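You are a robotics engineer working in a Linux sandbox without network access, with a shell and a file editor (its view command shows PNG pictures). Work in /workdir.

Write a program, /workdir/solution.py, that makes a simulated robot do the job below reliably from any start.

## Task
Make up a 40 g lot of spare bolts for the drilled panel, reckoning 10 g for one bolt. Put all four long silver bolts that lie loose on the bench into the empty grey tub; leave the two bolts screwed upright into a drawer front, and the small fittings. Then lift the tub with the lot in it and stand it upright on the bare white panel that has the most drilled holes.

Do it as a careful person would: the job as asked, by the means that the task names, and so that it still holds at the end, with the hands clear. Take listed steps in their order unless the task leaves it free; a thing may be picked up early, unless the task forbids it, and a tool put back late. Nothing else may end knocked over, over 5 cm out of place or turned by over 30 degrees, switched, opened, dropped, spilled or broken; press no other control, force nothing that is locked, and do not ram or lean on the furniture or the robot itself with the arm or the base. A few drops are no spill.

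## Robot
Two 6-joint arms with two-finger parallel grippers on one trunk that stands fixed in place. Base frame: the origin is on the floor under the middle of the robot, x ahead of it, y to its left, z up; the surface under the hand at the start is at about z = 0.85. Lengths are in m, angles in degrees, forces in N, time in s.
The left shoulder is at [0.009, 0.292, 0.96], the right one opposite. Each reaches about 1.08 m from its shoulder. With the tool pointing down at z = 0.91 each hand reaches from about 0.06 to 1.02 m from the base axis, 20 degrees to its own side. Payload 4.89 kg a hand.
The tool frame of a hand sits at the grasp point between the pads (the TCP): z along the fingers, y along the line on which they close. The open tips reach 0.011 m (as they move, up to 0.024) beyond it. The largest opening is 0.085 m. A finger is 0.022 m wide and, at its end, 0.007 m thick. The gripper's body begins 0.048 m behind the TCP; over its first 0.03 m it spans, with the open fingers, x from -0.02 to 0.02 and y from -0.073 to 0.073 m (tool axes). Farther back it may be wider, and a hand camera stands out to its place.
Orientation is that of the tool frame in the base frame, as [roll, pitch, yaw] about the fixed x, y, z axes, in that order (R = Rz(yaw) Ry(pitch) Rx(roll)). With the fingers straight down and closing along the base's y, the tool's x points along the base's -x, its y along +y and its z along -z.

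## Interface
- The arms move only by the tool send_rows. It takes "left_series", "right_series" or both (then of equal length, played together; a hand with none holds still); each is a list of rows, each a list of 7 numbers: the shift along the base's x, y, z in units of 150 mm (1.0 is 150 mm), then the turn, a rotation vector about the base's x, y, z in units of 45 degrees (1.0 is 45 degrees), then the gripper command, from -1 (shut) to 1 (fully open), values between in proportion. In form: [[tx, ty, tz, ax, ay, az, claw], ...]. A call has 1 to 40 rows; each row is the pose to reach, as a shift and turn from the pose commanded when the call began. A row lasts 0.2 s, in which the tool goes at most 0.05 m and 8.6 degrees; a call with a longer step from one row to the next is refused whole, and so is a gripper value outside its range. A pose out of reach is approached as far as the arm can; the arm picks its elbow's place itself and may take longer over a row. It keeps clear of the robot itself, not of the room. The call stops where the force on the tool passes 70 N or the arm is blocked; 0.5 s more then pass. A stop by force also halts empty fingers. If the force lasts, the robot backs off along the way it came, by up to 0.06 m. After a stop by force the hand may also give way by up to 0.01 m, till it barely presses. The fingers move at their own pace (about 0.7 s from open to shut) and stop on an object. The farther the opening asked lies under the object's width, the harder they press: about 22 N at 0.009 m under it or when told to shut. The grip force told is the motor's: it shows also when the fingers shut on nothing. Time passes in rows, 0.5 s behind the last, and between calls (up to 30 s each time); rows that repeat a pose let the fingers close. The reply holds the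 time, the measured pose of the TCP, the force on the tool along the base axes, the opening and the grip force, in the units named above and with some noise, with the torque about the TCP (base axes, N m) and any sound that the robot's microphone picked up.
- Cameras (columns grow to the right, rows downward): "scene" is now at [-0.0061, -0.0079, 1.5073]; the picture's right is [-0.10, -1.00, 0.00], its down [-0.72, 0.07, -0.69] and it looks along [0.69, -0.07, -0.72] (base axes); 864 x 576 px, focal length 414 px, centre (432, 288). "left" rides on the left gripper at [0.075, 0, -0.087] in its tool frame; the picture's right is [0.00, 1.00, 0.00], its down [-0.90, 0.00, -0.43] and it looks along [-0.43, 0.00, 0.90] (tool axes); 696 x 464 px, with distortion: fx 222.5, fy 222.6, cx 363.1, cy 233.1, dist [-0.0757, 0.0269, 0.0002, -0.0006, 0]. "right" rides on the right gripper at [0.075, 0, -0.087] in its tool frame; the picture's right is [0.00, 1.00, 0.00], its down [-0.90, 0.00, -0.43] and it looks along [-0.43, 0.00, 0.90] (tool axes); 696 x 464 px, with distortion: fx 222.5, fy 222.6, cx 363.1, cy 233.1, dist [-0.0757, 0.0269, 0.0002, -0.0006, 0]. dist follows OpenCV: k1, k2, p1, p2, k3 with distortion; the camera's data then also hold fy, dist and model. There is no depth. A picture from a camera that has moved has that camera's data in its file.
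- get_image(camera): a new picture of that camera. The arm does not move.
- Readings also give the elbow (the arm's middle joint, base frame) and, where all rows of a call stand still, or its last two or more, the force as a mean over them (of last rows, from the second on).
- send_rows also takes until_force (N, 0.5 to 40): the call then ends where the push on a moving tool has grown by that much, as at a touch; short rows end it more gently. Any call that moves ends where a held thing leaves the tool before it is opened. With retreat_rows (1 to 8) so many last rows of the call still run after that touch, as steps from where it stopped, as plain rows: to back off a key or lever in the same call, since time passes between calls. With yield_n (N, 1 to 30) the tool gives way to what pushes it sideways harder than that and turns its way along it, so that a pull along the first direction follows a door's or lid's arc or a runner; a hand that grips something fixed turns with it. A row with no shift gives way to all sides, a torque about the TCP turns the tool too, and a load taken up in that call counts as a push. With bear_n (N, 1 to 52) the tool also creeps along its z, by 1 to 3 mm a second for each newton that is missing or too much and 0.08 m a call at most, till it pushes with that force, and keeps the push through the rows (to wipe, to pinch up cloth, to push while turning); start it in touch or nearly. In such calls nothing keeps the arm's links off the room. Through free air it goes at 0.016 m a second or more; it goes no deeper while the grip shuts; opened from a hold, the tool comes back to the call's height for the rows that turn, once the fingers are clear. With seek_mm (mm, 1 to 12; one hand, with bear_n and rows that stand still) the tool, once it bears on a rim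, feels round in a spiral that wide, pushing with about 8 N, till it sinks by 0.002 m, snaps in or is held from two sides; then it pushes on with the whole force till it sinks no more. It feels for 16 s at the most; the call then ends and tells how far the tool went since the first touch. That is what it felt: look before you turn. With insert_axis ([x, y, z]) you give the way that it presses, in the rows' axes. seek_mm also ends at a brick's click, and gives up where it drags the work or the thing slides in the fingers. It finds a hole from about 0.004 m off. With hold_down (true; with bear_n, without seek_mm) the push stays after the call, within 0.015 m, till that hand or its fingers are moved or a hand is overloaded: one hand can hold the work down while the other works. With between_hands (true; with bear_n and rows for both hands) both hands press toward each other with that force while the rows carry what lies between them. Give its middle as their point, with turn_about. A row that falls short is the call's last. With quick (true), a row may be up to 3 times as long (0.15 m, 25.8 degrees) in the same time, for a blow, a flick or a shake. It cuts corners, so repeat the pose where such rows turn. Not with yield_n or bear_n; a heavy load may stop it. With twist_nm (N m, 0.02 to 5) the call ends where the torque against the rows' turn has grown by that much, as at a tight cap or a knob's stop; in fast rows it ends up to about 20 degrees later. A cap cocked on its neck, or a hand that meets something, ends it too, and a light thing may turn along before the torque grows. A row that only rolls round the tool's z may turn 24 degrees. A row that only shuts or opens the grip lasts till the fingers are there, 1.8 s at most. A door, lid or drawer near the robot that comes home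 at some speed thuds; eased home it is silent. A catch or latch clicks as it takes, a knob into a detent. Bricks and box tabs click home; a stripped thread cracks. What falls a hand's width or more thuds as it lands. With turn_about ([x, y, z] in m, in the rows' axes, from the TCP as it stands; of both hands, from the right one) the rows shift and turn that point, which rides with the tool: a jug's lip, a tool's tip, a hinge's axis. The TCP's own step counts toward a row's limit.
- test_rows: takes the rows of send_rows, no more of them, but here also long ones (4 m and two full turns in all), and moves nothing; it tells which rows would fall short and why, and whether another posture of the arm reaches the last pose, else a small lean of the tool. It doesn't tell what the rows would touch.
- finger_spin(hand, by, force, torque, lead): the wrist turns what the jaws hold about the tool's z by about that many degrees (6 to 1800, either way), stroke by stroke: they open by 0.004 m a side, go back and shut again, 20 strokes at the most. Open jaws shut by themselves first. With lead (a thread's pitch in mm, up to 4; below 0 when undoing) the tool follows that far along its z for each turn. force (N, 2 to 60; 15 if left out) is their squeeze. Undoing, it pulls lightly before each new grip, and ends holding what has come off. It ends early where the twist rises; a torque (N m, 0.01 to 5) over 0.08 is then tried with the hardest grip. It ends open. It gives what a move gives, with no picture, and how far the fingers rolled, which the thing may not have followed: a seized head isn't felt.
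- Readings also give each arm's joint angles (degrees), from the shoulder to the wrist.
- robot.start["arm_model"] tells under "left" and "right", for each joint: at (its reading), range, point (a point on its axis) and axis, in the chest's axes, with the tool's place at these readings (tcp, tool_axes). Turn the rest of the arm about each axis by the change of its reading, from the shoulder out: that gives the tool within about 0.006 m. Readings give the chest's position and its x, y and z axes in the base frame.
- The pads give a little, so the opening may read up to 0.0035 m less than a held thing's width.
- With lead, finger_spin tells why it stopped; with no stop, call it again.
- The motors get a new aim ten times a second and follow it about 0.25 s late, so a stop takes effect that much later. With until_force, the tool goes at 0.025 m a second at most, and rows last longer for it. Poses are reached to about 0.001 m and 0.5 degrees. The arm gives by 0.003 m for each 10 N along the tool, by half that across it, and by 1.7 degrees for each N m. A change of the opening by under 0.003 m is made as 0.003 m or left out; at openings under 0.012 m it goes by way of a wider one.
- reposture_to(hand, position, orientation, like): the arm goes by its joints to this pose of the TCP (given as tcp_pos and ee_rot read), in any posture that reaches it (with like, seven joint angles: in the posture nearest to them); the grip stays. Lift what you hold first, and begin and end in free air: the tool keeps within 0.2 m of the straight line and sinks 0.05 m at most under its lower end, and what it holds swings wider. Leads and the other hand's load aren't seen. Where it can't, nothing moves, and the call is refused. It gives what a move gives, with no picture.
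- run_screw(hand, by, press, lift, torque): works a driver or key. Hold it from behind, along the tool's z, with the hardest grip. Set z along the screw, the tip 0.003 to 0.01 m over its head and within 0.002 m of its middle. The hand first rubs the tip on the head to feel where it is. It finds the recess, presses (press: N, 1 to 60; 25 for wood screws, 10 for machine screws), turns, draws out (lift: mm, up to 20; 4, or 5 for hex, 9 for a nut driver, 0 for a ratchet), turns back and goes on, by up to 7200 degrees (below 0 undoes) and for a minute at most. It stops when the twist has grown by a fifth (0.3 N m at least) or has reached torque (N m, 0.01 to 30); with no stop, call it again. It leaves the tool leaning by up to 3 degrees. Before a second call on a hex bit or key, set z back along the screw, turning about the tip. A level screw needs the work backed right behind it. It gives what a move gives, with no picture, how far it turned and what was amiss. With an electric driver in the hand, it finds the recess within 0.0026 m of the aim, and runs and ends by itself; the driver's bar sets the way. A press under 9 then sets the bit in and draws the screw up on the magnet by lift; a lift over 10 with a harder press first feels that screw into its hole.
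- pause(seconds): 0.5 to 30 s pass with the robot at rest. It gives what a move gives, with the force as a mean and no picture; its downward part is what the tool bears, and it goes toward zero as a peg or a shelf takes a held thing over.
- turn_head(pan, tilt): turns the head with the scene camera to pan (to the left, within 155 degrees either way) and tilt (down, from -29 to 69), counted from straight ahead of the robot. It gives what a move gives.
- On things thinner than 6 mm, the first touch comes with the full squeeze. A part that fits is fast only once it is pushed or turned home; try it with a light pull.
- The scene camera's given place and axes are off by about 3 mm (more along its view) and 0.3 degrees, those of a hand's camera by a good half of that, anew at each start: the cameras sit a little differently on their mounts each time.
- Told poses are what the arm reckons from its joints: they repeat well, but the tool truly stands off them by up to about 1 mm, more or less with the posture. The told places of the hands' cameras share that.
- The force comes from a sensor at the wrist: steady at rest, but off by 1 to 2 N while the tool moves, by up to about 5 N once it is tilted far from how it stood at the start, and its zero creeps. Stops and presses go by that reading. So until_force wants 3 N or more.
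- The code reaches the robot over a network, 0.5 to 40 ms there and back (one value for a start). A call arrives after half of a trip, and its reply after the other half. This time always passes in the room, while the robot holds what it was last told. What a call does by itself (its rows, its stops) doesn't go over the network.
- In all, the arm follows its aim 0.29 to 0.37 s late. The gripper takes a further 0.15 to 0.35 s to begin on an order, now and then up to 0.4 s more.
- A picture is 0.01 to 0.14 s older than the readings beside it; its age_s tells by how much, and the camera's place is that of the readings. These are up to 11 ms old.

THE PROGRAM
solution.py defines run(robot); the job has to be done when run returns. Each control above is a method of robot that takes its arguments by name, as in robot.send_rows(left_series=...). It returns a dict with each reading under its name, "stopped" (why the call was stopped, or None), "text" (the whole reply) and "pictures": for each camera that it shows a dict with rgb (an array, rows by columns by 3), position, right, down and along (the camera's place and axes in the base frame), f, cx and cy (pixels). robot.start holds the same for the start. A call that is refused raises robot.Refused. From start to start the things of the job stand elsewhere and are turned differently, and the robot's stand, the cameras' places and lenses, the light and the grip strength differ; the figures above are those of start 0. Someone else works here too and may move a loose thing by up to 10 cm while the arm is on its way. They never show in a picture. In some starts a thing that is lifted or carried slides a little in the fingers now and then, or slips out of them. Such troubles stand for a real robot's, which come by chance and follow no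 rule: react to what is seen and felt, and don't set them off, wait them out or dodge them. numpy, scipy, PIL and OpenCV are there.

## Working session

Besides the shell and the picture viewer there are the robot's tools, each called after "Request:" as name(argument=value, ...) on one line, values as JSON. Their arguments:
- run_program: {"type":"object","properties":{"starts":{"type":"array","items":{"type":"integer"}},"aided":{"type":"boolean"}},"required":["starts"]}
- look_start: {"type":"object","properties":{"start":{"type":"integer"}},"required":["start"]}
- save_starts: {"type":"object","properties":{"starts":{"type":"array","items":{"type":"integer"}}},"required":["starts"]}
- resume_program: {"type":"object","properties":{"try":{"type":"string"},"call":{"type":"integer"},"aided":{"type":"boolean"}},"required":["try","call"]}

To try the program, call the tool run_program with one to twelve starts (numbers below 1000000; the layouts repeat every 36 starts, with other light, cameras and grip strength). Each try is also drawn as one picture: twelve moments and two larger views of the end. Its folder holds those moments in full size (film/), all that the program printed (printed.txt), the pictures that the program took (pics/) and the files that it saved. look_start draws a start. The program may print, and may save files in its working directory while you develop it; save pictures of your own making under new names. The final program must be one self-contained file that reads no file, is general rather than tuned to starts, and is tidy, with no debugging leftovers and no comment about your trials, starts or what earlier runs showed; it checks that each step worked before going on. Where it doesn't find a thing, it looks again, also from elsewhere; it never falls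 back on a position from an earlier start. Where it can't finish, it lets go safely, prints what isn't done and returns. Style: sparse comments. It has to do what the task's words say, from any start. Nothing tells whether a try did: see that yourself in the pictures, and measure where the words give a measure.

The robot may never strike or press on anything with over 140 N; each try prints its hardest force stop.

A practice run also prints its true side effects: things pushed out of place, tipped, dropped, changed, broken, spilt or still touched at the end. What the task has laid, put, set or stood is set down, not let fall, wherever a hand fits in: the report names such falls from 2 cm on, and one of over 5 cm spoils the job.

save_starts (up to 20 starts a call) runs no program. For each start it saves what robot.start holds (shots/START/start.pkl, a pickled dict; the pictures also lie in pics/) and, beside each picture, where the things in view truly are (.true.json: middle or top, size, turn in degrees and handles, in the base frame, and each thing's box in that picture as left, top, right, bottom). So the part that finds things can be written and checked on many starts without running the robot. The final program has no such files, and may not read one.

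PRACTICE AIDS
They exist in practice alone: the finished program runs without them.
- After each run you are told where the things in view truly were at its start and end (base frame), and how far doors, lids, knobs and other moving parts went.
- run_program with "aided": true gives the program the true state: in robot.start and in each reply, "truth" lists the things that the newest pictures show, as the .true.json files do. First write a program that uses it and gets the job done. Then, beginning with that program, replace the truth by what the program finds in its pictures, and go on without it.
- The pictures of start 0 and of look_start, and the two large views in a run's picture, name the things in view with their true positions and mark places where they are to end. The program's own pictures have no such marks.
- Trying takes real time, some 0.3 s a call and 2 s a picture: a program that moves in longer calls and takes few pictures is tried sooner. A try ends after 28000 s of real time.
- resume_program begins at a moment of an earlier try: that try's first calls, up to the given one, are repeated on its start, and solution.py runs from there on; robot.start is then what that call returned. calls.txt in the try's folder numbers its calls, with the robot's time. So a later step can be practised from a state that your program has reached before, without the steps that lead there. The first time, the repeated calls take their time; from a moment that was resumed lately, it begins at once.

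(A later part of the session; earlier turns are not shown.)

```bash
cd /workdir && sed -n 400,1075p solution.py | head -c 29000
```

```text
    best, bolts = scores.max(0), []
    for cell in plan.peaks(best, 0.28, 0.04):
        rough = plan.xy[cell], angles[scores[:, cell[0], cell[1]].argmax()]
        fine = allowed(rough[0]) and doubts(view, *rough)[0] < 2.5 and measure_bolt(view, *rough)
        if fine:
            ground, metal = doubts(view, *fine)
            unlike = max(metal, (0.5 - best[cell]) / 0.14)
            if unlike < FAINT:
                bolts.append(Bolt(*fine, view.grain(fine[0], BOLT_LEVEL), max(ground, unlike)))
    return bolts


# ---------------------------------------------------------------- finding the panel

@dataclass(eq=False)
class Panel:
    xy: np.ndarray
    angle: float
    holes: np.ndarray

    def bears(self, xy, margin):
        return (np.abs((xy - self.xy) @ frame(self.angle).T) <= PANEL_HALF - margin).all(-1)

    def spots(self):
        """Places for the tub, from the middle outward."""
        offsets = sorted(product([0, 0.03, -0.03, 0.055, -0.055, 0.08, -0.08], [0, 0.01, -0.01]),
                         key=lambda offset: abs(offset[0]) + 6 * abs(offset[1]))
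        return self.xy + np.array(offsets) @ frame(self.angle)


def find_holes(view, centre, half):
    """Dark round spots with clean white paint all round them."""
    plan = Plan(view, centre, half, PANEL_TOP, 0.002)
    white = view.whiteness(plan.light, plan.warmth)
    disc = cv2.getStructuringElement(cv2.MORPH_ELLIPSE, (plan.cells(0.028),) * 2)
    depth = cv2.morphologyEx(cv2.GaussianBlur(plan.light, (0, 0), 0.6), cv2.MORPH_BLACKHAT, disc) * plan.seen
    holes, reach = [], 12
    for row, column in plan.peaks(depth, 0.35, 0.03):
        if min(row, column) < reach or max(row, column) >= len(depth) - reach:
            continue
        window = np.s_[row - reach:row + reach + 1, column - reach:column + reach + 1]
        labels = ndimage.label(depth[window] > 0.5 * depth[row, column])[0]
        spot = plan.xy[window][labels == labels[reach, reach]]
        radius = apart(spot, spot.mean(0)).max() + plan.step / 2
        ring = spot.mean(0) + (radius + 0.005) * unit(np.arange(0, 360, 15))
        if (radius < 0.011 and len(spot) * plan.step ** 2 > 0.45 * np.pi * radius ** 2
                and plan.read(plan.seen, ring).mean() > 0.9
                and np.percentile(plan.read(white, ring), 10) > 0.35
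                and np.percentile(plan.read(depth, ring), 90) < 0.2 * depth[row, column]):
            holes.append(spot.mean(0))
    return np.reshape(holes, (-1, 2))


def find_panel(view, near=None):
    """The white panel with the most holes, in the whole picture or close to where one was."""
    centre, half = view.ground(PANEL_TOP) if near is None else (near.xy, 0.3)
    holes = find_holes(view, centre, half)
    if len(holes) == 0:
        return None
    plan = Plan(view, centre, half, PANEL_TOP, 0.004)
    white = np.clip((view.whiteness(plan.light, plan.warmth) - 0.45) / 0.2, -1, 1).astype(np.float32) * plan.seen
    shade = (view.wood[1] - plan.warmth > 0.19) & (view.wood[0] - plan.light < 0.6)  # may be paint in deep shadow
    white[shade] = np.maximum(white[shade], 0)
    marks = np.zeros_like(white)
    marks[tuple(np.round((holes - plan.xy[0, 0]) / plan.step).astype(int).T)] = 1
    ticks = np.arange(-45, 46) * plan.step
    best, panel = 0.25, None
    for angle in range(0, 180, 3):
        depth = (PANEL_HALF - np.abs(lattice(ticks, ticks) @ frame(angle).T)).min(-1).astype(np.float32)
        border = np.clip(depth / 0.002, -1, 1) * (np.abs(depth) < 0.016)
        inside = (depth > 0.008).astype(np.float32)
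        outline, bare, count = (cv2.filter2D(layer, -1, kernel, borderType=cv2.BORDER_CONSTANT) for layer, kernel in (
            (white, border / np.abs(border).sum()), (np.minimum(white, 0), inside / inside.sum()), (marks, inside)))
        score = (outline + 4 * bare + 0.1 * count) * (count > 0.5) * (bare > -0.08) * (outline > 0.15)
        if near is not None:
            score *= apart(plan.xy, near.xy) < 0.14
        cell = np.unravel_index(score.argmax(), score.shape)
        if score[cell] > best:
            best, panel = score[cell], Panel(plan.xy[cell], angle, holes)
            panel.holes = holes[panel.bears(holes, 0.008)]
    return panel


def panel_stays(view, panel):
    """Whether a view shows the panel still at its place, by its holes or else by its outline."""
    if sum(apart(panel.holes, hole).min() < 0.006 for hole in find_holes(view, panel.xy, 0.2)) >= 2:
        return True
    found = find_panel(view, panel)
    return found is not None and apart(found.xy, panel.xy) < 0.015


# ---------------------------------------------------------------- the open part of the bench

class Bench:
    """The stretch of bare wood that is clear enough to work over, from a head picture."""

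    def __init__(self, view, tub, panel):
        plan = Plan(view, np.array([0.3, 0]), 0.9, BENCH, 0.005)
        light, warmth = tones(cv2.medianBlur(plan.rgb.astype(np.uint8), 5))
        wood = plan.seen & (np.abs(light - view.wood[0]) < 0.4) & (np.abs(warmth - view.wood[1]) < 0.14)
        low = ndimage.binary_closing(wood, iterations=2)
        if tub is not None:
            low |= ~plan.seen & (apart(plan.xy, tub) < 0.17)
        if panel is not None:
            low |= panel.bears(plan.xy, -0.025)
        labels = ndimage.label(ndimage.distance_transform_edt(low, plan.step) > 0.045)[0]
        sizes = np.bincount(labels[(labels > 0) & (apart(plan.xy, [0, 0]) < 1)], minlength=labels.max() + 1)
        core = (sizes > 0.25 * sizes.max())[labels]
        roomy = core & (ndimage.distance_transform_edt(wood, plan.step) > TUB_R + 0.022)
        self.core, self.roomy = (plan.xy[::4, ::4][mask[::4, ::4]] for mask in (core, roomy))

    def extend(self, other):
        self.core = np.vstack([self.core, other.core])

    def includes(self, xy, margin=0.05):
        return (apart(self.core, xy) < margin).any()

    def tour(self, start):
        """Evenly spread places to look from, the nearest first."""
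        stops = []
        for xy in sorted(self.core, key=lambda xy: apart(xy, start)):
            if apart(xy, start) < 0.6 and all(apart(xy, stop) > 0.14 for stop in stops):
                stops.append(xy)
        return stops


# ---------------------------------------------------------------- the arms

class Hand:
    def __init__(self, robot, readings, name):
        self.robot, self.readings, self.name = robot, readings, name
        self.base = np.add(readings["arm_model"][name]["point"][0], readings["chest position"])
        self.side = np.sign(self.base[1])
        self.opening = OPEN
        self.taken = None  # where the load was gripped, and the height it is carried at
        self.camera_offsets = []

    @property
    def position(self):
        return np.array(self.readings[f"{self.name}_tcp_pos"], float)

    @property
    def rotation(self):
        return Rotation.from_euler("xyz", self.readings[f"{self.name}_ee_rot"], degrees=True)

    @property
    def angles(self):
        axes = self.rotation.as_matrix()
        yaw = heading(axes[:, 1]) - 90
        return yaw, heading([-axes[2, 2], -axes[:2, 2] @ unit(yaw)])

    @property
    def width(self):
        return self.readings[f"{self.name}_grip_width"]

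    @property
    def gripping(self):
        return self.width > self.opening + 0.0025

    def azimuth(self, position, yaw=0, tilt=0):
        """Direction of the upright plane in which the arm works for this pose."""
        wrist = position[:2] - 0.242 * tool(yaw, tilt)[:2, 2] - self.base[:2]
        return heading(wrist) + self.side * np.degrees(np.arcsin(0.127 / max(np.linalg.norm(wrist), 0.127)))

    def twist(self, position, yaw, tilt):
        return wrap(yaw - self.azimuth(position, yaw, tilt))

    def forearm_end(self, position, yaw, tilt):
        """Where the forearm ends in the arm's plane: outward and upward from the shoulder."""
        outward, along = unit(self.azimuth(position, yaw, tilt)), tool(yaw, tilt)[:, 2]
        wrist, link = position - 0.242 * along - self.base, np.array([-along[2], along[:2] @ outward])
        return np.array([wrist[:2] @ outward, wrist[2]]) - 0.1 * link / np.linalg.norm(link)

    def reaches(self, position, yaw=None, tilt=0):
        yaw = self.azimuth(position) if yaw is None else yaw
        out, up = self.forearm_end(position, yaw, tilt)
        return (out > 0.03 and up > 0.05 and 0.2 < np.hypot(out, up) < STRETCH
                and abs(self.twist(position, yaw, tilt)) < 160)

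    def send(self, rows, **options):
        """Play rows of shift and turn with the present opening, and return why they were stopped, if they were."""
        series = [[*map(float, row), 2 * self.opening / OPEN - 1] for row in rows]
        try:
            self.readings.update(self.robot.send_rows(**{f"{self.name}_series": series}, **options))
        except self.robot.Refused as refusal:
            raise Mishap(f"a move was refused ({refusal})") from refusal
        return self.readings["stopped"]

    def move(self, position, yaw=None, tilt=None, opening=None, speed=0.2, touch=None):
        """Go in a straight line. With a touch force, stop at a contact and tell whether there was one."""
        start, (yaw_now, tilt_now) = self.position, self.angles
        yaw, tilt = yaw_now if yaw is None else yaw, tilt_now if tilt is None else tilt
        self.opening = self.opening if opening is None else opening
        first, last = (np.array([*p, self.azimuth(p, y, t) + self.twist(p, y, t), t])
                       for p, y, t in ((start, yaw_now, tilt_now), (position, yaw, tilt)))
        steps = 1 + int(max(np.linalg.norm(position - start) / (0.2 * speed), np.hypot(*(last - first)[3:]) / 8))
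        path = np.linspace(first, last, steps + 1)[1:]
        for index in range(0, steps, 20):
            rows = [[*(pose[:3] - self.position) / 0.15,
                     *(Rotation.from_matrix(tool(*pose[3:])) * self.rotation.inv()).as_rotvec(degrees=True) / 45]
                    for pose in path[index:index + 20]]
            stopped = self.send(rows, **({"until_force": touch} if touch else {}))
            if self.taken and not self.gripping:
                raise Mishap("the load slipped out")
            if stopped and touch:
                return True
            if stopped:
                raise Mishap(stopped)
        if np.linalg.norm(self.position - position) > 0.006:
            raise Mishap("the hand fell short")
        return False

    def rise(self, height, tilt=None):
        """Go up to this height, drawing in toward the shoulder as far as the arm's length demands."""
        goal, (yaw, tilt_now) = at(self.position, max(self.position[2], height)), self.angles
        tilt = tilt_now if tilt is None else tilt
        while np.linalg.norm(self.forearm_end(goal, yaw, tilt)) > STRETCH + 0.008:
            goal[:2] -= 0.002 * unit(self.azimuth(goal, yaw, tilt))
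        self.move(goal, yaw, tilt, speed=0.1)

    def set_fingers(self, opening):
        self.opening = opening
        self.send(np.zeros((2, 6)))

    def take(self, opening, narrowest, widest, height):
        """Grip, check by the width that the right thing is held, and lift it to this height."""
        self.set_fingers(opening)
        if not narrowest < self.width < widest:
            raise Mishap("the grip missed")
        self.taken = self.position, self.angles, height
        self.move(at(self.position, height), speed=0.08)

    def let_go(self, opening):
        self.taken = None
        self.set_fingers(opening)

    def withdraw(self):
        """Put back what is held, open, and rise clear of everything."""
        if self.taken and self.gripping:
            position, angles, height = self.taken
            with suppress(Mishap):
                self.move(at(self.position, height), speed=0.1)
                self.move(at(position, height), *angles, speed=0.1)
                self.move(position - [0, 0, 0.003], touch=4)
        self.let_go(OPEN if self.opening > BOLT_OPENING else max(self.opening, RELEASE_OPENING))
        self.rise(TRAVEL)

    def park(self, aside=False):
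        goal = at(self.base[:2] + 0.35 * unit(25 * self.side * aside), 1.2)
        if np.linalg.norm(self.position - goal) > 0.02:
            if self.position[2] < LOOKOUT:
                self.rise(LOOKOUT, tilt=0)
            self.move(goal, 0, 0, OPEN)

    def look(self):
        view = View(self.robot.get_image(camera=self.name)["pictures"][self.name], self.width)
        if not self.taken:
            self.camera_offsets.append(view.side_offset(self.width))
        view.position += np.median(self.camera_offsets or [0]) * view.axes[0]
        return view


@dataclass
class Grasp:
    """A leaning pinch near one end of a bolt, so that the other end hangs low into the tub."""
    hand: Hand
    bolt: Bolt
    turn: float
    tilt: float

    @property
    def yaw(self):
        return self.bolt.angle + self.turn

    def point(self, back=0):
        corner = self.bolt.xy + 0.011 * unit(self.bolt.angle + (180 if self.turn > 90 else 0))
        return at(corner, BENCH) + tool(self.yaw, self.tilt) @ [0.011, 0, -TIP - back]

    def reachable(self):
        low = [self.point(), self.point(STANDOFF)]
        high = [at(point, TRAVEL) for point in low]
        return (all(self.hand.reaches(point, self.yaw, self.tilt) for point in low + high)
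                and self.hand.reaches(high[1], self.yaw))

    def clearance(self, tub, foot):
        hand = hand_envelope(BOLT_OPENING) @ tool(self.yaw, self.tilt).T
        points = np.vstack([hand + self.point(back) for back in (0, STANDOFF / 2, STANDOFF)])
        return np.hypot(np.maximum(apart(points, tub) - TUB_R, 0), np.maximum(points[:, 2] - foot - TUB_H, 0)).min()


# ---------------------------------------------------------------- the job

class Job:
    def __init__(self, robot):
        self.robot, readings = robot, dict(robot.start)
        self.hands = [Hand(robot, readings, name) for name in ("left", "right")]
        self.gaze = readings["head pan, tilt"]
        self.tub, self.foot, self.floor = None, BENCH, None
        self.bench = self.panel = None
        self.bolts, self.failures = [], []
        self.sure = self.likely = 0  # bolts known to be in the tub by two signs, and by one
        self.counted = False  # whether the tub has been looked into since the last bolt was let go
        self.uncovered = False  # whether the tub has been moved off a bolt that it might hide

    # -- looking

    def head_view(self):
        return View(self.robot.get_image(camera="scene")["pictures"]["scene"])

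    def use(self, hand):
        for other in self.hands:
            if other is not hand:
                other.park(aside=True)
        return hand

    def nearest_hand(self, xy):
        return min(self.hands, key=lambda hand: apart(hand.base, xy))

    def within_reach(self, xy):
        return self.bench.includes(xy, margin=0.13) and apart(self.nearest_hand(xy).base, xy) < 0.87

    def look_over(self, xy, twist=0):
        hand = self.use(self.nearest_hand(xy))
        outward, distance = unit(heading(xy - hand.base[:2])), np.clip(apart(xy, hand.base) - 0.03, 0.3, 0.8)
        position = at(hand.base[:2] + distance * outward, LOOKOUT)
        hand.move(position, hand.azimuth(position) + twist, 0, OPEN)
        return hand.look()

    def spot_tub(self, view, anywhere=False):
        """Update the tub's place if this view shows it, and mask it out of the view."""
        close = view.position[2] < BENCH + 0.31
        raised = self.panel is not None and self.tub is not None and self.panel.bears(self.tub, 0)
        feet = (PANEL_TOP, BENCH) if raised else (BENCH, PANEL_TOP)
        found = find_tub(view, feet if close else (self.foot,), None if anywhere else self.tub)
        if found and (self.tub is None or apart(found[0], self.tub) > 0.015
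                      or view.grain(found[0], found[1] + TUB_H) < 0.001):
            self.tub, self.foot = found
        if self.tub is not None:
            view.hide_tub(self.tub, self.foot)
        return found is not None

    def spot_panel(self, view, anywhere=False):
        found = find_panel(view, None if anywhere else self.panel)
        if found is None or len(found.holes) < (4 if anywhere else 2):
            return False
        self.panel = found
        return True

    def spot_bolts(self, view, near=None):
        """Update the list of possible bolts, and return the credible ones that this view shows."""
        shown = []
        for seen in find_bolts(view, self.within_reach, near):
            known = next((bolt for bolt in self.bolts if apart(bolt.xy, seen.xy) < 0.02), seen)
            turned = wrap(2 * (seen.angle - known.angle)) / 2
            expected = known is not seen and abs(turned) < 25
            limit = FAINT if known is seen and near is None and self.bench.includes(seen.xy) else CREDIBLE
            if not expected and seen.doubt > limit * 0.8 ** len(self.failures_at(seen.xy)):
                continue
            if known is seen:
                self.bolts.append(seen)
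            elif seen.grain < 1.5 * known.grain:
                known.xy, known.angle, known.grain = seen.xy, known.angle + turned, seen.grain
            known.doubt = min(known.doubt, seen.doubt)
            shown.append(known)
        return [bolt for bolt in shown if bolt.doubt < CREDIBLE]

    def search(self, found, start=None):
        """Look at the bench from the head, then from the hands, till found() holds."""
        for hand in self.hands:
            hand.park()
        for turn in (0, 35, -35):
            if turn:
                self.robot.turn_head(pan=self.gaze[0] + turn, tilt=45)
            view = self.head_view()
            if turn:
                self.robot.turn_head(pan=self.gaze[0], tilt=self.gaze[1])
            tub_shown = self.spot_tub(view, anywhere=True)
            self.spot_panel(view, anywhere=True)
            if not turn:
                self.bench = Bench(view, self.tub, self.panel)
            elif tub_shown:
                self.bench.extend(Bench(view, self.tub, self.panel))
            self.spot_bolts(view)
            if found():
                return True
        start = 0.65 * unit(self.gaze[0]) if start is None else start
        for xy in self.bench.tour(start):
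            view = self.look_over(xy)
            self.spot_tub(view)
            if self.panel is None:
                self.spot_panel(view, anywhere=True)
            self.spot_bolts(view)
            if found():
                return True
        return False

    def regain_tub(self, hand):
        """See from the head whether the tub has moved, else look with the hand turned and come back."""
        place, position, angles = self.tub, hand.position, hand.angles
        if self.spot_tub(self.head_view(), anywhere=True) and apart(place, self.tub) > 0.01:
            return True
        above = at(place, position[2])
        for yaw in hand.azimuth(above) + np.array([-100, 0, 100]):
            if abs(wrap(yaw - angles[0])) > 40 and hand.reaches(above, yaw):
                hand.move(above, yaw, 0)
                if self.spot_tub(hand.look()):
                    hand.move(position, *angles)
                    return True
        return False

    def centre_over_tub(self, hand, height, twist, tilt=0, ahead=0):
        """Bring the hand over the tub by its own camera, and return the last view."""
        for tolerance in np.linspace(0.002, 0.004, 6):
            aim = self.tub
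            yaw = hand.azimuth(aim) + twist
            position = at(aim + ahead * unit(yaw), height)
            if not hand.reaches(position, yaw, tilt):
                raise Mishap("the tub is out of reach")
            hand.move(position, yaw, tilt, speed=0.15)
            view = hand.look()
            if not (self.spot_tub(view) or self.regain_tub(hand)):
                break
            if apart(aim, self.tub) < tolerance:
                return view
        self.tub = None
        raise Mishap("the tub is lost from sight")

    def tub_has_gained(self):
        """Look into the tub, always from the same side, and tell whether its floor has changed."""
        hand = self.use(self.nearest_hand(self.tub))
        hand.opening = OPEN
        view = self.centre_over_tub(hand, TRAVEL + self.foot - BENCH, 80 * hand.side, ahead=0.06)
        before, self.floor = self.floor, tub_floor(view, self.tub, self.foot)
        return before is not None and floor_change(before, self.floor) > 45

    # -- the bolts

    def failures_at(self, xy):
        return [grasp for place, grasp in self.failures if apart(place, xy) < 0.02]

    def set_aside(self, bolt, grasp):
        self.failures.append((bolt.xy, grasp))
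        self.bolts.remove(bolt)

    def next_bolt(self):
        """The plainly seen bolt nearest to the tub; a doubtful one only while the lot is known to be short."""
        def plain():
            return [bolt for bolt in self.bolts if bolt.doubt < PLAIN and self.bench.includes(bolt.xy)]

        if plain() or self.search(plain, self.tub):
            return min(plain(), key=lambda bolt: apart(bolt.xy, self.tub))
        while self.bolts and self.sure + self.likely < LOT:
            likeliest = min(self.bolts, key=lambda bolt: bolt.doubt - 0.5 * self.bench.includes(bolt.xy))
            if self.inspect(likeliest):
                return likeliest
        return None

    def plan_grasp(self, bolt, tub):
        """The best way to take this bolt to a tub at that place, or None."""
        best, choice = np.inf, None
        for hand, end, skew, tilt in product(self.hands, (0, 180), (0, 10, -10, 20, -20), (35, 45, 25)):
            grasp = Grasp(hand, bolt, end + skew, tilt)
            if not (hand.reaches(at(tub, TRAVEL)) and grasp.reachable()):
                continue
            clearance = grasp.clearance(tub, self.foot)
            stretch = max(np.linalg.norm(hand.forearm_end(point, grasp.yaw, lean))
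                          for point, lean in ((grasp.point(STANDOFF), tilt), (at(tub, TRAVEL), 0)))
            repeats = sum(max(0, 1 - abs(wrap(old.yaw - grasp.yaw)) / 30 - abs(old.tilt - tilt) / 15)
                          for old in self.failures_at(bolt.xy) if old)
            cost = (abs(tilt - 35) / 10 + abs(skew) / 8 + 100 * max(0, 0.025 - clearance) + 3 * repeats
                    + abs(hand.twist(grasp.point(), grasp.yaw, tilt)) / 200 + 5 * max(0, stretch - 0.65))
            if clearance > 0.006 and cost < best:
                best, choice = cost, grasp
        return choice

    def inspect(self, bolt):
        """Take a close look at a bolt and at how the tub stands to it; tell whether the bolt is there."""
        grasp = self.plan_grasp(bolt, self.tub)
        if grasp:
            self.use(grasp.hand).move(at(grasp.point(STANDOFF), TRAVEL), grasp.yaw, 0, 0.05)
        twist = (0, 70, -70)[len(self.failures_at(bolt.xy)) % 3]  # a new look casts another shadow
        view = grasp.hand.look() if grasp else self.look_over(bolt.xy, twist)
        if not self.spot_tub(view) and apart(self.tub, bolt.xy) < 0.26:
            self.spot_tub(self.head_view())
        if bolt in self.spot_bolts(view, bolt.xy):
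            return True
        self.set_aside(bolt, grasp)
        return False

    def take_bolt(self, grasp):
        hand, bolt = self.use(grasp.hand), grasp.bolt
        self.failures.append((bolt.xy, grasp))
        above = at(grasp.point(STANDOFF), TRAVEL)
        if apart(hand.position, above) > 0.02:
            hand.move(above, grasp.yaw, 0)
        hand.move(above - [0, 0, 0.02], grasp.yaw, grasp.tilt, BOLT_OPENING)
        if hand.move(grasp.point(STANDOFF), touch=5):
            raise Mishap("something is in the way")
        view = hand.look()
        self.spot_tub(view)
        if bolt not in self.spot_bolts(view, bolt.xy) or grasp.clearance(self.tub, self.foot) < 0.003:
            raise Mishap("the bolt or the tub has moved")
        if hand.move(grasp.point() + [0, 0, 0.012], grasp.yaw, touch=5):
            raise Mishap("something is in the way")
        hand.move(grasp.point() - [0, 0, 0.005], touch=4)
        if hand.position[2] > grasp.point()[2] + 0.003:
            raise Mishap("the fingers did not get down to the bench")
        hand.move(hand.position + [0, 0, 0.001])
        hand.take(0, 0.004, 0.0085, TRAVEL)
        self.failures.pop()

    def release_in_tub(self, hand):
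        twist = np.clip(hand.twist(self.tub, hand.angles[0], 0), -130, 130)
        for turn in (0, 60, 120):
            self.centre_over_tub(hand, TRAVEL + self.foot - BENCH, twist - np.copysign(turn, twist))
            above, rim = hand.position, self.foot + TUB_H
            hand.move(at(self.tub, rim - RELEASE_DEPTH), touch=4)
            if hand.position[2] < rim + 0.005 and rim_surrounds(hand.look(), self.tub, rim):
                hand.let_go(RELEASE_OPENING)
                self.likely, self.counted = self.likely + 1, False
            hand.move(above, speed=0.1)
            if not hand.taken:
                return
        raise Mishap("the bolt does not go into the tub")

    def add_bolt(self, bolt):
        if not self.inspect(bolt):
            return
        grasp = self.plan_grasp(bolt, self.tub)
        if grasp:
            self.take_bolt(grasp)
            self.bolts.remove(bolt)
            self.release_in_tub(grasp.hand)
        elif not self.shift_tub(lambda spot: self.plan_grasp(bolt, spot)):
            self.set_aside(bolt, None)

    # -- the tub

    def carry_height(self):
        return BENCH + TUB_GRIP_HEIGHT + TUB_LIFT

    def plan_carry(self, origin, goals):
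        """The hand, its tilt and the best of these goals that the tub can be carried to, or None."""
        for goal, tilt, hand in product(goals, (0, -25), sorted(self.hands, key=lambda h: apart(h.base, goals[0]))):
            if hand.reaches(at(origin, TRAVEL), tilt=tilt) and hand.reaches(at(goal, self.carry_height()), tilt=tilt):
                return hand, tilt, goal
        return None

    def take_tub(self, hand, tilt):
        self.use(hand).opening = OPEN
        self.centre_over_tub(hand, self.foot + 0.14, 0, tilt)
        if hand.move(at(self.tub, self.foot + TUB_GRIP_HEIGHT), touch=5):
            raise Mishap("a finger met the rim")
        hand.take(TUB_SQUEEZE, 2 * TUB_R - 0.006, 2 * TUB_R + 0.004, self.carry_height())

    def carry_tub(self, hand, xy):
        hand.move(at(xy, self.carry_height()), hand.azimuth(xy), speed=0.1)

    def set_tub_down(self, hand, level):
        if not hand.move(at(hand.position, level + TUB_GRIP_HEIGHT - 0.006), touch=4):
            raise Mishap("there is nothing under the tub")
        self.tub, self.foot = hand.position[:2], level
        hand.let_go(OPEN)
        hand.rise(level + 0.13)

    def shift_tub(self, suits):
        """Stand the tub on the nearest free spot of the bench that suits, and tell whether there was one."""
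        self.search(lambda: True)
        for spot in sorted(self.bench.roomy, key=lambda xy: apart(xy, self.tub)):
            if apart(spot, self.tub) < 0.06 or any(apart(spot, bolt.xy) < 0.11 for bolt in self.bolts):
                continue
            carry = self.plan_carry(self.tub, [spot])
            if carry and suits(spot):
                hand, tilt, _ = carry
                self.take_tub(hand, tilt)
                self.carry_tub(hand, spot)
                self.set_tub_down(hand, BENCH)
                self.tub_has_gained()
                return True
        return False

    def tub_on_panel(self, view):
        upright = self.spot_tub(view)
        self.spot_panel(view)
        return upright and self.foot == PANEL_TOP and self.panel.bears(self.tub, TUB_R - 0.005)

    def place_tub(self):
        """Carry the tub to the panel, and tell whether it is seen to stand there."""
        if self.tub_on_panel(self.look_over(self.panel.xy)):
            return True
        spots = sorted(self.panel.spots(), key=lambda spot: len(self.failures_at(spot)))
        carry = self.plan_carry(self.tub, spots)
        if carry is None:
            if self.shift_tub(lambda spot: self.plan_carry(spot, spots)):
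                return False
            raise Unfinished("no arm can bring the tub to the panel")
        hand, tilt, aim = carry
        self.take_tub(hand, tilt)
        self.carry_tub(hand, aim)
        for camera in (hand.look, self.head_view):
            view = camera()
            view.hide_tub(aim, BENCH + TUB_LIFT)
            if panel_stays(view, self.panel):
                break
        else:
            self.failures.append((aim, None))
            raise Mishap("the panel is not where it was")
        self.set_tub_down(hand, PANEL_TOP)
        hand.move(at(self.tub - 0.03 * unit(hand.angles[0]), 1.03))
        return self.tub_on_panel(hand.look())

    # -- the order of work

    def step(self):
        """Do the next thing that is needed, and tell whether 
```

View /workdir/dev/s1.png

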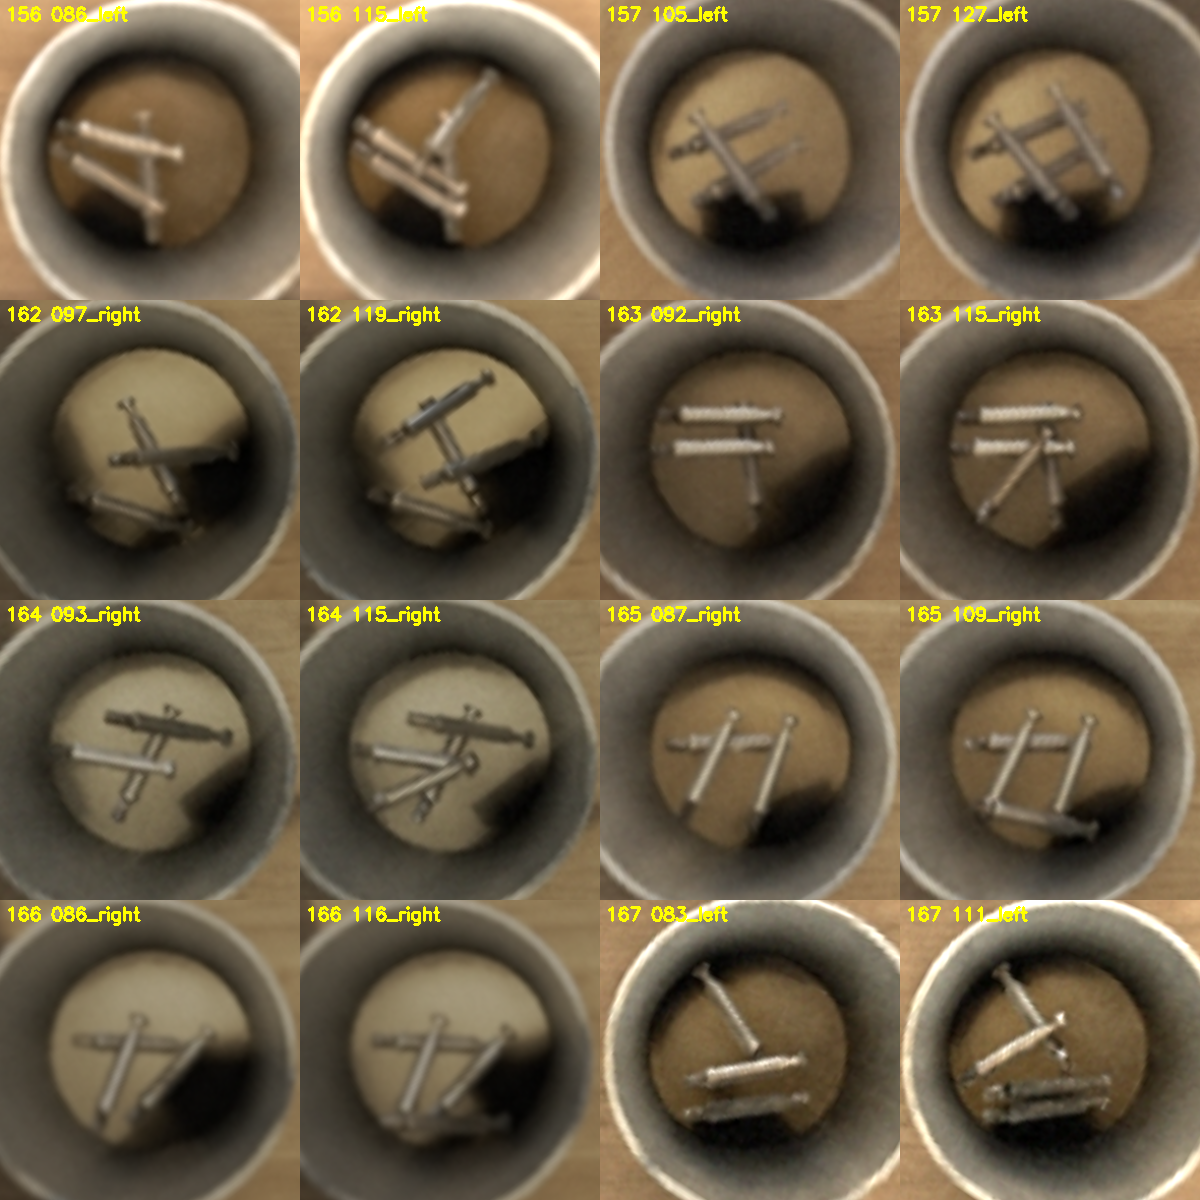

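```bash
cd /workdir && sed -n 1000,1075p solution.py
```

```text
            view = camera()
            view.hide_tub(aim, BENCH + TUB_LIFT)
            if panel_stays(view, self.panel):
                break
        else:
            self.failures.append((aim, None))
            raise Mishap("the panel is not where it was")
        self.set_tub_down(hand, PANEL_TOP)
        hand.move(at(self.tub - 0.03 * unit(hand.angles[0]), 1.03))
        return self.tub_on_panel(hand.look())

    # -- the order of work

    def step(self):
        """Do the next thing that is needed, and tell whether the job is done."""
        if self.tub is None and not self.search(lambda: self.tub is not None):
            raise Unfinished("the upright tub is not to be found")
        if not self.counted:
            if self.tub_has_gained():
                self.likely, self.sure = self.likely - 1, self.sure + 1
            self.counted = True
        if self.sure < LOT:
            if bolt := self.next_bolt():
                self.add_bolt(bolt)
                return False
            if not self.uncovered and self.shift_tub(lambda spot: apart(spot, self.tub) > 0.15):
                self.uncovered = True
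                return False
        if self.sure + self.likely < LOT:
            raise Unfinished("no more loose bolts are to be found")
        if not self.search(lambda: self.panel, self.tub):
            raise Unfinished("the drilled panel is not to be found")
        return self.place_tub()

    def recover(self):
        """Free the hands, look afresh, and see whether a bolt that slipped has landed in the tub."""
        bolt_slipped = any(hand.taken and hand.opening == 0 and not hand.gripping for hand in self.hands)
        for hand in self.hands:
            hand.withdraw()
        self.tub, self.bolts = None, []
        if self.search(lambda: self.tub is not None) and bolt_slipped:
            self.uncovered = False
            self.likely += self.tub_has_gained()

    def do(self):
        trouble = None
        for _ in range(ATTEMPTS):
            try:
                if trouble:
                    self.recover()
                    trouble = None
                if self.step():
                    return
            except Mishap as mishap:
                print(f"Trying again: {mishap}.")
                trouble = mishap
        raise Unfinished("too many attempts failed")

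    def clear_hands(self):
        for hand in self.hands:
            with suppress(Mishap):
                if hand.taken or hand.position[2] < TRAVEL - 0.005:
                    hand.withdraw()
                hand.park()


def run(robot):
    job = Job(robot)
    try:
        job.do()
        print("Done: the tub with the four bolts stands on the drilled panel.")
    except (Unfinished, robot.Refused) as reason:
        print(f"Not done: {reason}. {job.sure} of {LOT} bolts are known to be in the tub, "
              "and the tub is not seen to stand on the drilled panel.")
    finally:
        job.clear_hands()
```

Request:
run_program(starts=[30,31,32,33,34,35,168,169,170,171,172,173])

```text
start 30: the program ran to its end; ended at 224 s after 127 calls; force stops 0; side effects: none; picture: runs/031_start30/film.png
truly, at the start (base frame, m): spare cam bolt middle [0.6, -0.138, 0.853], turned 180.0 degrees; glue tub middle [0.585, -0.031, 0.893], turned -121.0 degrees; spare cam bolt middle [0.692, -0.221, 0.853], turned -140.0 degrees; spare cam bolt middle [0.588, 0.148, 0.853], turned -80.0 degrees; spare cam bolt middle [0.7, 0.222, 0.853], turned 180.0 degrees; drilled panel middle [0.815, -0.407, 0.857], turned 47.0 degrees
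truly, at the end (base frame, m): glue tub middle [0.815, -0.409, 0.908], turned -155.0 degrees; spare cam bolt middle [0.831, -0.427, 0.875], turned -43.0 degrees; spare cam bolt middle [0.827, -0.41, 0.876], turned -106.0 degrees; spare cam bolt middle [0.835, -0.404, 0.878], turned -157.0 degrees; drilled panel middle [0.815, -0.407, 0.857], turned 47.0 degrees
truly, parts that move: right bench drawer slides from 0 (shut) to 380 (open) mm: 0 at the start, 0 to 0 on the way, 0 at the end; side panel runner roller turns from 0 (shut) to 360 (open) degrees: 0 at the start, 0 to 0 on the way, 0 at the end; screwdriver bit turns from 0 (shut) to 360 (open) degrees: 0 at the start, 0 to 0 on the way, 0 at the end; clutch collar turns from 0 (shut) to 315 (open) degrees: 315 at the start, 315 to 315 on the way, 315 at the end
Done: the tub with the four bolts stands on the drilled panel.

start 31: the program ran to its end; ended at 218 s after 129 calls; force stops 0; side effects: none; picture: runs/031_start31/film.png
truly, at the start (base frame, m): spare cam bolt middle [0.6, -0.188, 0.853], turned 180.0 degrees; glue tub middle [0.63, 0.004, 0.893], turned 105.0 degrees; spare cam bolt middle [0.692, -0.271, 0.853], turned -140.0 degrees; spare cam bolt middle [0.588, 0.098, 0.853], turned -80.0 degrees; spare cam bolt middle [0.7, 0.172, 0.853], turned 180.0 degrees; drilled panel middle [0.878, -0.351, 0.857], turned -100.0 degrees
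truly, at the end (base frame, m): spare cam bolt middle [0.887, -0.375, 0.877], turned 116.0 degrees; glue tub middle [0.877, -0.353, 0.908], turned 75.0 degrees; spare cam bolt middle [0.884, -0.35, 0.877], turned -147.0 degrees; spare cam bolt middle [0.882, -0.355, 0.872], turned -99.0 degrees; spare cam bolt middle [0.875, -0.366, 0.875], turned -149.0 degrees; drilled panel middle [0.878, -0.351, 0.857], turned -100.0 degrees
truly, parts that move: side panel runner roller turns from 0 (shut) to 360 (open) degrees: 0 at the start, 0 to 0 on the way, 0 at the end; right bench drawer slides from 0 (shut) to 380 (open) mm: 0 at the start, 0 to 0 on the way, 0 at the end; screwdriver bit turns from 0 (shut) to 360 (open) degrees: 0 at the start, 0 to 0 on the way, 0 at the end; clutch collar turns from 0 (shut) to 315 (open) degrees: 315 at the start, 315 to 315 on the way, 315 at the end
Done: the tub with the four bolts stands on the drilled panel.

start 32: the program ran to its end; ended at 206 s after 113 calls; force stops 0; side effects: none; picture: runs/031_start32/film.png
truly, at the start (base frame, m): spare cam bolt middle [0.6, -0.138, 0.853], turned 180.0 degrees; glue tub middle [0.582, 0.036, 0.893], turned -87.0 degrees; spare cam bolt middle [0.692, -0.221, 0.853], turned -140.0 degrees; spare cam bolt middle [0.588, 0.148, 0.853], turned -80.0 degrees; spare cam bolt middle [0.7, 0.222, 0.853], turned 180.0 degrees; drilled panel middle [0.807, -0.427, 0.857], turned 176.0 degrees; side panel runner roller middle [0.818, 0.214, 0.868], turned to 0.0 degrees (shut 0.0, open 360.0); inspection sticker middle [0.823, -0.086, 0.862], turned -83.0 degrees
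truly, at the end (base frame, m): spare cam bolt middle [0.808, -0.431, 0.872], turned -19.0 degrees; glue tub middle [0.809, -0.425, 0.908], turned -128.0 degrees; spare cam bolt middle [0.797, -0.446, 0.876], turned 63.0 degrees; spare cam bolt middle [0.827, -0.411, 0.872], turned 39.0 degrees; spare cam bolt middle [0.799, -0.41, 0.874], turned -86.0 degrees; drilled panel middle [0.807, -0.427, 0.857], turned 176.0 degrees
truly, parts that move: side panel runner roller turns from 0 (shut) to 360 (open) degrees: 0 at the start, 0 to 0 on the way, 0 at the end; right bench drawer slides from 0 (shut) to 380 (open) mm: 0 at the start, 0 to 0 on the way, 0 at the end; screwdriver bit turns from 0 (shut) to 360 (open) degrees: 0 at the start, 0 to 0 on the way, 0 at the end; clutch collar turns from 0 (shut) to 315 (open) degrees: 315 at the start, 315 to 315 on the way, 315 at the end
Done: the tub with the four bolts stands on the drilled panel.

start 33: the program ran to its end; ended at 196 s after 108 calls; force stops 0; side effects: none; picture: runs/031_start33/film.png
truly, at the start (base frame, m): spare cam bolt middle [0.6, -0.138, 0.853], turned -180.0 degrees; glue tub middle [0.689, -0.132, 0.893], turned 84.0 degrees; spare cam bolt middle [0.692, -0.221, 0.853], turned -140.0 degrees; spare cam bolt middle [0.588, 0.148, 0.853], turned -80.0 degrees; spare cam bolt middle [0.7, 0.222, 0.853], turned -180.0 degrees; drilled panel middle [0.791, -0.415, 0.857], turned 156.0 degrees
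truly, at the end (base frame, m): glue tub middle [0.792, -0.415, 0.908], turned 64.0 degrees; spare cam bolt middle [0.799, -0.425, 0.876], turned -137.0 degrees; spare cam bolt middle [0.794, -0.41, 0.878], turned -143.0 degrees; spare cam bolt middle [0.796, -0.417, 0.884], turned 152.0 degrees; drilled panel middle [0.791, -0.415, 0.857], turned 156.0 degrees
truly, parts that move: right bench drawer slides from 0 (shut) to 380 (open) mm: 0 at the start, 0 to 0 on the way, 0 at the end; side panel runner roller turns from 0 (shut) to 360 (open) degrees: 0 at the start, 0 to 0 on the way, 0 at the end
Done: the tub with the four bolts stands on the drilled panel.

start 34: the program ran to its end; ended at 202 s after 118 calls; force stops 0; side effects: none; picture: runs/031_start34/film.png
truly, at the start (base frame, m): spare cam bolt middle [0.6, -0.138, 0.853], turned 180.0 degrees; glue tub middle [0.615, -0.011, 0.893], turned -15.0 degrees; spare cam bolt middle [0.692, -0.221, 0.853], turned -140.0 degrees; spare cam bolt middle [0.588, 0.148, 0.853], turned -80.0 degrees; spare cam bolt middle [0.7, 0.222, 0.853], turned 180.0 degrees; drilled panel middle [0.712, -0.425, 0.857], turned 4.0 degrees; side panel runner roller middle [0.818, 0.214, 0.868], turned to 0.0 degrees (shut 0.0, open 360.0); drawer runner middle [0.821, 0.35, 0.867], turned -91.0 degrees
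truly, at the end (base frame, m): glue tub middle [0.713, -0.425, 0.908], turned -52.0 degrees; spare cam bolt middle [0.711, -0.437, 0.876], turned 59.0 degrees; spare cam bolt middle [0.715, -0.432, 0.877], turned 61.0 degrees; drilled panel middle [0.712, -0.425, 0.857], turned 4.0 degrees
truly, parts that move: side panel runner roller turns from 0 (shut) to 360 (open) degrees: 0 at the start, 0 to 0 on the way, 0 at the end; right bench drawer slides from 0 (shut) to 380 (open) mm: 0 at the start, 0 to 0 on the way, 0 at the end
Done: the tub with the four bolts stands on the drilled panel.

start 35: the program ran to its end; ended at 175 s after 105 calls; force stops 0; side effects: none; picture: runs/031_start35/film.png
truly, at the start (base frame, m): spare cam bolt middle [0.557, 0.362, 0.853], turned -135.0 degrees; glue tub middle [0.447, 0.443, 0.893], turned 10.0 degrees; spare cam bolt middle [0.347, 0.556, 0.853], turned -35.0 degrees; spare cam bolt middle [0.373, 0.687, 0.853], turned -135.0 degrees; drilled panel middle [0.786, 0.263, 0.857], turned 34.0 degrees; drawer knob middle [0.638, 0.659, 0.871], turned -44.0 degrees; inspection sticker middle [0.678, 0.557, 0.862], turned -38.0 degrees; plain drawer front middle [0.638, 0.659, 0.856], turned -44.0 degrees; side panel runner roller middle [0.462, 0.765, 0.868], turned to 0.0 degrees (shut 0.0, open 360.0)
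truly, at the end (base frame, m): spare cam bolt middle [0.79, 0.251, 0.872], turned -159.0 degrees; glue tub middle [0.785, 0.261, 0.908], turned -14.0 degrees; spare cam bolt middle [0.786, 0.278, 0.876], turned -119.0 degrees; spare cam bolt middle [0.802, 0.264, 0.874], turned -24.0 degrees; drilled panel middle [0.786, 0.263, 0.857], turned 34.0 degrees
truly, parts that move: side panel runner roller turns from 0 (shut) to 360 (open) degrees: 0 at the start, 0 to 0 on the way, 0 at the end; right bench drawer slides from 0 (shut) to 380 (open) mm: 0 at the start, 0 to 0 on the way, 0 at the end; screwdriver bit turns from 0 (shut) to 360 (open) degrees: 0 at the start, 0 to 0 on the way, 0 at the end; clutch collar turns from 0 (shut) to 315 (open) degrees: 315 at the start, 315 to 315 on the way, 315 at the end; screwdriver trigger slides from 0 (shut) to 7 (open) mm: -0 at the start, -0 to -0 on the way, -0 at the end
Done: the tub with the four bolts stands on the drilled panel.

start 168: the program ran to its end; ended at 190 s after 122 calls; force stops 0; side effects: none; picture: runs/031_start168/film.png
truly, at the start (base frame, m): spare cam bolt middle [0.327, -0.593, 0.853], turned 135.0 degrees; glue tub middle [0.431, -0.629, 0.893], turned -127.0 degrees; spare cam bolt middle [0.333, -0.716, 0.853], turned 175.0 degrees; spare cam bolt middle [0.52, -0.382, 0.853], turned -125.0 degrees; spare cam bolt middle [0.652, -0.409, 0.853], turned 135.0 degrees; drilled panel middle [0.178, -0.788, 0.857], turned -73.0 degrees
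truly, at the end (base frame, m): spare cam bolt middle [0.209, -0.747, 0.872], turned 95.0 degrees; glue tub middle [0.22, -0.746, 0.908], turned -164.0 degrees; spare cam bolt middle [0.207, -0.729, 0.872], turned -49.0 degrees; spare cam bolt middle [0.222, -0.739, 0.878], turned 20.0 degrees; spare cam bolt middle [0.232, -0.741, 0.88], turned 148.0 degrees; drilled panel middle [0.223, -0.749, 0.857], turned -71.0 degrees
truly, parts that move: right bench drawer slides from 0 (shut) to 380 (open) mm: 0 at the start, 0 to 0 on the way, 0 at the end; side panel runner roller turns from 0 (shut) to 360 (open) degrees: 0 at the start, 0 to 0 on the way, 0 at the end; screwdriver bit turns from 0 (shut) to 360 (open) degrees: 0 at the start, 0 to 0 on the way, 0 at the end; clutch collar turns from 0 (shut) to 315 (open) degrees: 315 at the start, 315 to 315 on the way, 315 at the end
Done: the tub with the four bolts stands on the drilled panel.

start 169: the program ran to its end; ended at 197 s after 112 calls; force stops 0; side effects: none; picture: runs/031_start169/film.png
truly, at the start (base frame, m): spare cam bolt middle [0.6, -0.138, 0.853], turned -180.0 degrees; glue tub middle [0.701, -0.07, 0.893], turned -173.0 degrees; spare cam bolt middle [0.692, -0.221, 0.853], turned -140.0 degrees; spare cam bolt middle [0.588, 0.148, 0.853], turned -80.0 degrees; spare cam bolt middle [0.7, 0.222, 0.853], turned -180.0 degrees; drilled panel middle [0.626, -0.458, 0.857], turned -8.0 degrees
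truly, at the end (base frame, m): glue tub middle [0.626, -0.459, 0.908], turned 152.0 degrees; spare cam bolt middle [0.643, -0.472, 0.872], turned -40.0 degrees; spare cam bolt middle [0.613, -0.461, 0.872], turned -51.0 degrees; drilled panel middle [0.626, -0.458, 0.857], turned -8.0 degrees
truly, parts that move: right bench drawer slides from 0 (shut) to 380 (open) mm: 0 at the start, 0 to 0 on the way, 0 at the end; side panel runner roller turns from 0 (shut) to 360 (open) degrees: 0 at the start, 0 to 0 on the way, 0 at the end
Done: the tub with the four bolts stands on the drilled panel.

start 170: the program ran to its end; ended at 230 s after 140 calls; force stops 0; side effects: none; picture: runs/031_start170/film.png
truly, at the start (base frame, m): spare cam bolt middle [0.522, 0.397, 0.853], turned -135.0 degrees; glue tub middle [0.409, 0.668, 0.893], turned 177.0 degrees; spare cam bolt middle [0.646, 0.404, 0.853], turned -95.0 degrees; spare cam bolt middle [0.311, 0.591, 0.853], turned -35.0 degrees; spare cam bolt middle [0.338, 0.723, 0.853], turned -135.0 degrees; drilled panel middle [0.86, 0.309, 0.857], turned 6.0 degrees; drawer knob middle [0.602, 0.694, 0.871], turned -44.0 degrees; inspection sticker middle [0.642, 0.592, 0.862], turned -38.0 degrees; plain drawer front middle [0.602, 0.694, 0.856], turned -44.0 degrees; side panel runner roller middle [0.426, 0.801, 0.868], turned to 0.0 degrees (shut 0.0, open 360.0); right bench drawer middle [0.449, 0.619, 0.729], slid to 0.0 (shut 0.0, open 0.38)
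truly, at the end (base frame, m): spare cam bolt middle [0.877, 0.295, 0.872], turned -27.0 degrees; glue tub middle [0.862, 0.307, 0.908], turned 125.0 degrees; spare cam bolt middle [0.884, 0.313, 0.878], turned -153.0 degrees; spare cam bolt middle [0.867, 0.312, 0.875], turned -73.0 degrees; drilled panel middle [0.86, 0.309, 0.857], turned 6.0 degrees; inspection sticker middle [0.642, 0.592, 0.862], turned -38.0 degrees
truly, parts that move: side panel runner roller turns from 0 (shut) to 360 (open) degrees: 0 at the start, 0 to 0 on the way, 0 at the end; right bench drawer slides from 0 (shut) to 380 (open) mm: 0 at the start, 0 to 0 on the way, 0 at the end; screwdriver bit turns from 0 (shut) to 360 (open) degrees: 0 at the start, 0 to 0 on the way, 0 at the end; clutch collar turns from 0 (shut) to 315 (open) degrees: 315 at the start, 315 to 315 on the way, 315 at the end
Done: the tub with the four bolts stands on the drilled panel.

start 171: the program ran to its end; ended at 184 s after 107 calls; force stops 0; side effects: none; picture: runs/031_start171/film.png
truly, at the start (base frame, m): spare cam bolt middle [0.362, -0.557, 0.853], turned 135.0 degrees; glue tub middle [0.482, -0.533, 0.893], turned -144.0 degrees; spare cam bolt middle [0.369, -0.681, 0.853], turned 175.0 degrees; spare cam bolt middle [0.556, -0.347, 0.853], turned -125.0 degrees; spare cam bolt middle [0.687, -0.373, 0.853], turned 135.0 degrees; drilled panel middle [0.359, -0.867, 0.857], turned 145.0 degrees; inspection sticker middle [0.557, -0.678, 0.862], turned -128.0 degrees; drawer knob middle [0.659, -0.638, 0.871], turned -134.0 degrees; plain drawer front middle [0.659, -0.638, 0.856], turned -134.0 degrees; side panel runner roller middle [0.765, -0.462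, 0.868], turned to 0.0 degrees (shut 0.0, open 360.0)
truly, at the end (base frame, m): spare cam bolt middle [0.356, -0.885, 0.872], turned -81.0 degrees; glue tub middle [0.357, -0.866, 0.908], turned 178.0 degrees; spare cam bolt middle [0.352, -0.872, 0.874], turned 151.0 degrees; drilled panel middle [0.359, -0.867, 0.857], turned 145.0 degrees; inspection sticker middle [0.557, -0.678, 0.862], turned -128.0 degrees
truly, parts that move: side panel runner roller turns from 0 (shut) to 360 (open) degrees: 0 at the start, 0 to 0 on the way, 0 at the end; right bench drawer slides from 0 (shut) to 380 (open) mm: 0 at the start, 0 to 0 on the way, 0 at the end; screwdriver bit turns from 0 (shut) to 360 (open) degrees: 0 at the start, 0 to 0 on the way, 0 at the end; clutch collar turns from 0 (shut) to 315 (open) degrees: 315 at the start, 315 to 315 on the way, 315 at the end
Done: the tub with the four bolts stands on the drilled panel.

start 172: the program ran to its end; ended at 242 s after 131 calls; force stops 0; side effects: none; picture: runs/031_start172/film.png
truly, at the start (base frame, m): spare cam bolt middle [0.6, -0.138, 0.853], turned 180.0 degrees; glue tub middle [0.626, 0.225, 0.893], turned -50.0 degrees; spare cam bolt middle [0.692, -0.221, 0.853], turned -140.0 degrees; spare cam bolt middle [0.588, 0.148, 0.853], turned -80.0 degrees; spare cam bolt middle [0.7, 0.222, 0.853], turned 180.0 degrees; drilled panel middle [0.859, -0.334, 0.857], turned -71.0 degrees
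truly, at the end (base frame, m): spare cam bolt middle [0.855, -0.347, 0.875], turned 62.0 degrees; glue tub middle [0.859, -0.335, 0.908], turned -93.0 degrees; spare cam bolt middle [0.88, -0.346, 0.874], turned 142.0 degrees; spare cam bolt middle [0.858, -0.334, 0.872], turned -89.0 degrees; spare cam bolt middle [0.876, -0.332, 0.877], turned 148.0 degrees; drilled panel middle [0.859, -0.334, 0.857], turned -71.0 degrees
truly, parts that move: side panel runner roller turns from 0 (shut) to 360 (open) degrees: 0 at the start, 0 to 0 on the way, 0 at the end; right bench drawer slides from 0 (shut) to 380 (open) mm: 0 at the start, 0 to 0 on the way, 0 at the end; screwdriver bit turns from 0 (shut) to 360 (open) degrees: 0 at the start, 0 to 0 on the way, 0 at the end; clutch collar turns from 0 (shut) to 315 (open) degrees: 315 at the start, 315 to 315 on the way, 315 at the end; screwdriver trigger slides from 0 (shut) to 7 (open) mm: -0 at the start, -0 to -0 on the way, -0 at the end; direction switch slides from 0 (shut) to 12 (open) mm: 0 at the start, 0 to 0 on the way, 0 at the end
Done: the tub with the four bolts stands on the drilled panel.

start 173: the program ran to its end; ended at 288 s after 159 calls; force stops 0; side effects: none; picture: runs/031_start173/film.png
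truly, at the start (base frame, m): spare cam bolt middle [0.397, -0.522, 0.853], turned 135.0 degrees; glue tub middle [0.571, -0.384, 0.893], turned -129.0 degrees; spare cam bolt middle [0.404, -0.646, 0.853], turned 175.0 degrees; spare cam bolt middle [0.591, -0.311, 0.853], turned -125.0 degrees; spare cam bolt middle [0.723, -0.338, 0.853], turned 135.0 degrees; drilled panel middle [0.308, -0.827, 0.857], turned 67.0 degrees; inspection sticker middle [0.592, -0.642, 0.862], turned -128.0 degrees; drawer knob middle [0.694, -0.602, 0.871], turned -134.0 degrees
truly, at the end (base frame, m): glue tub middle [0.309, -0.826, 0.908], turned 168.0 degrees; drilled panel middle [0.308, -0.827, 0.857], turned 67.0 degrees; inspection sticker middle [0.592, -0.642, 0.862], turned -128.0 degrees
truly, parts that move: side panel runner roller turns from 0 (shut) to 360 (open) degrees: 0 at the start, 0 to 0 on the way, 0 at the end; right bench drawer slides from 0 (shut) to 380 (open) mm: 0 at the start, 0 to 0 on the way, 0 at the end; screwdriver bit turns from 0 (shut) to 360 (open) degrees: 0 at the start, 0 to 0 on the way, 0 at the end; clutch collar turns from 0 (shut) to 315 (open) degrees: 315 at the start, 315 to 315 on the way, 315 at the end; left bench drawer slides from 0 (shut) to 380 (open) mm: 0 at the start, 0 to 0 on the way, 0 at the end; screwdriver trigger slides from 0 (shut) to 7 (open) mm: -0 at the start, -0 to -0 on the way, -0 at the end
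Done: the tub with the four bolts stands on the drilled panel.
```

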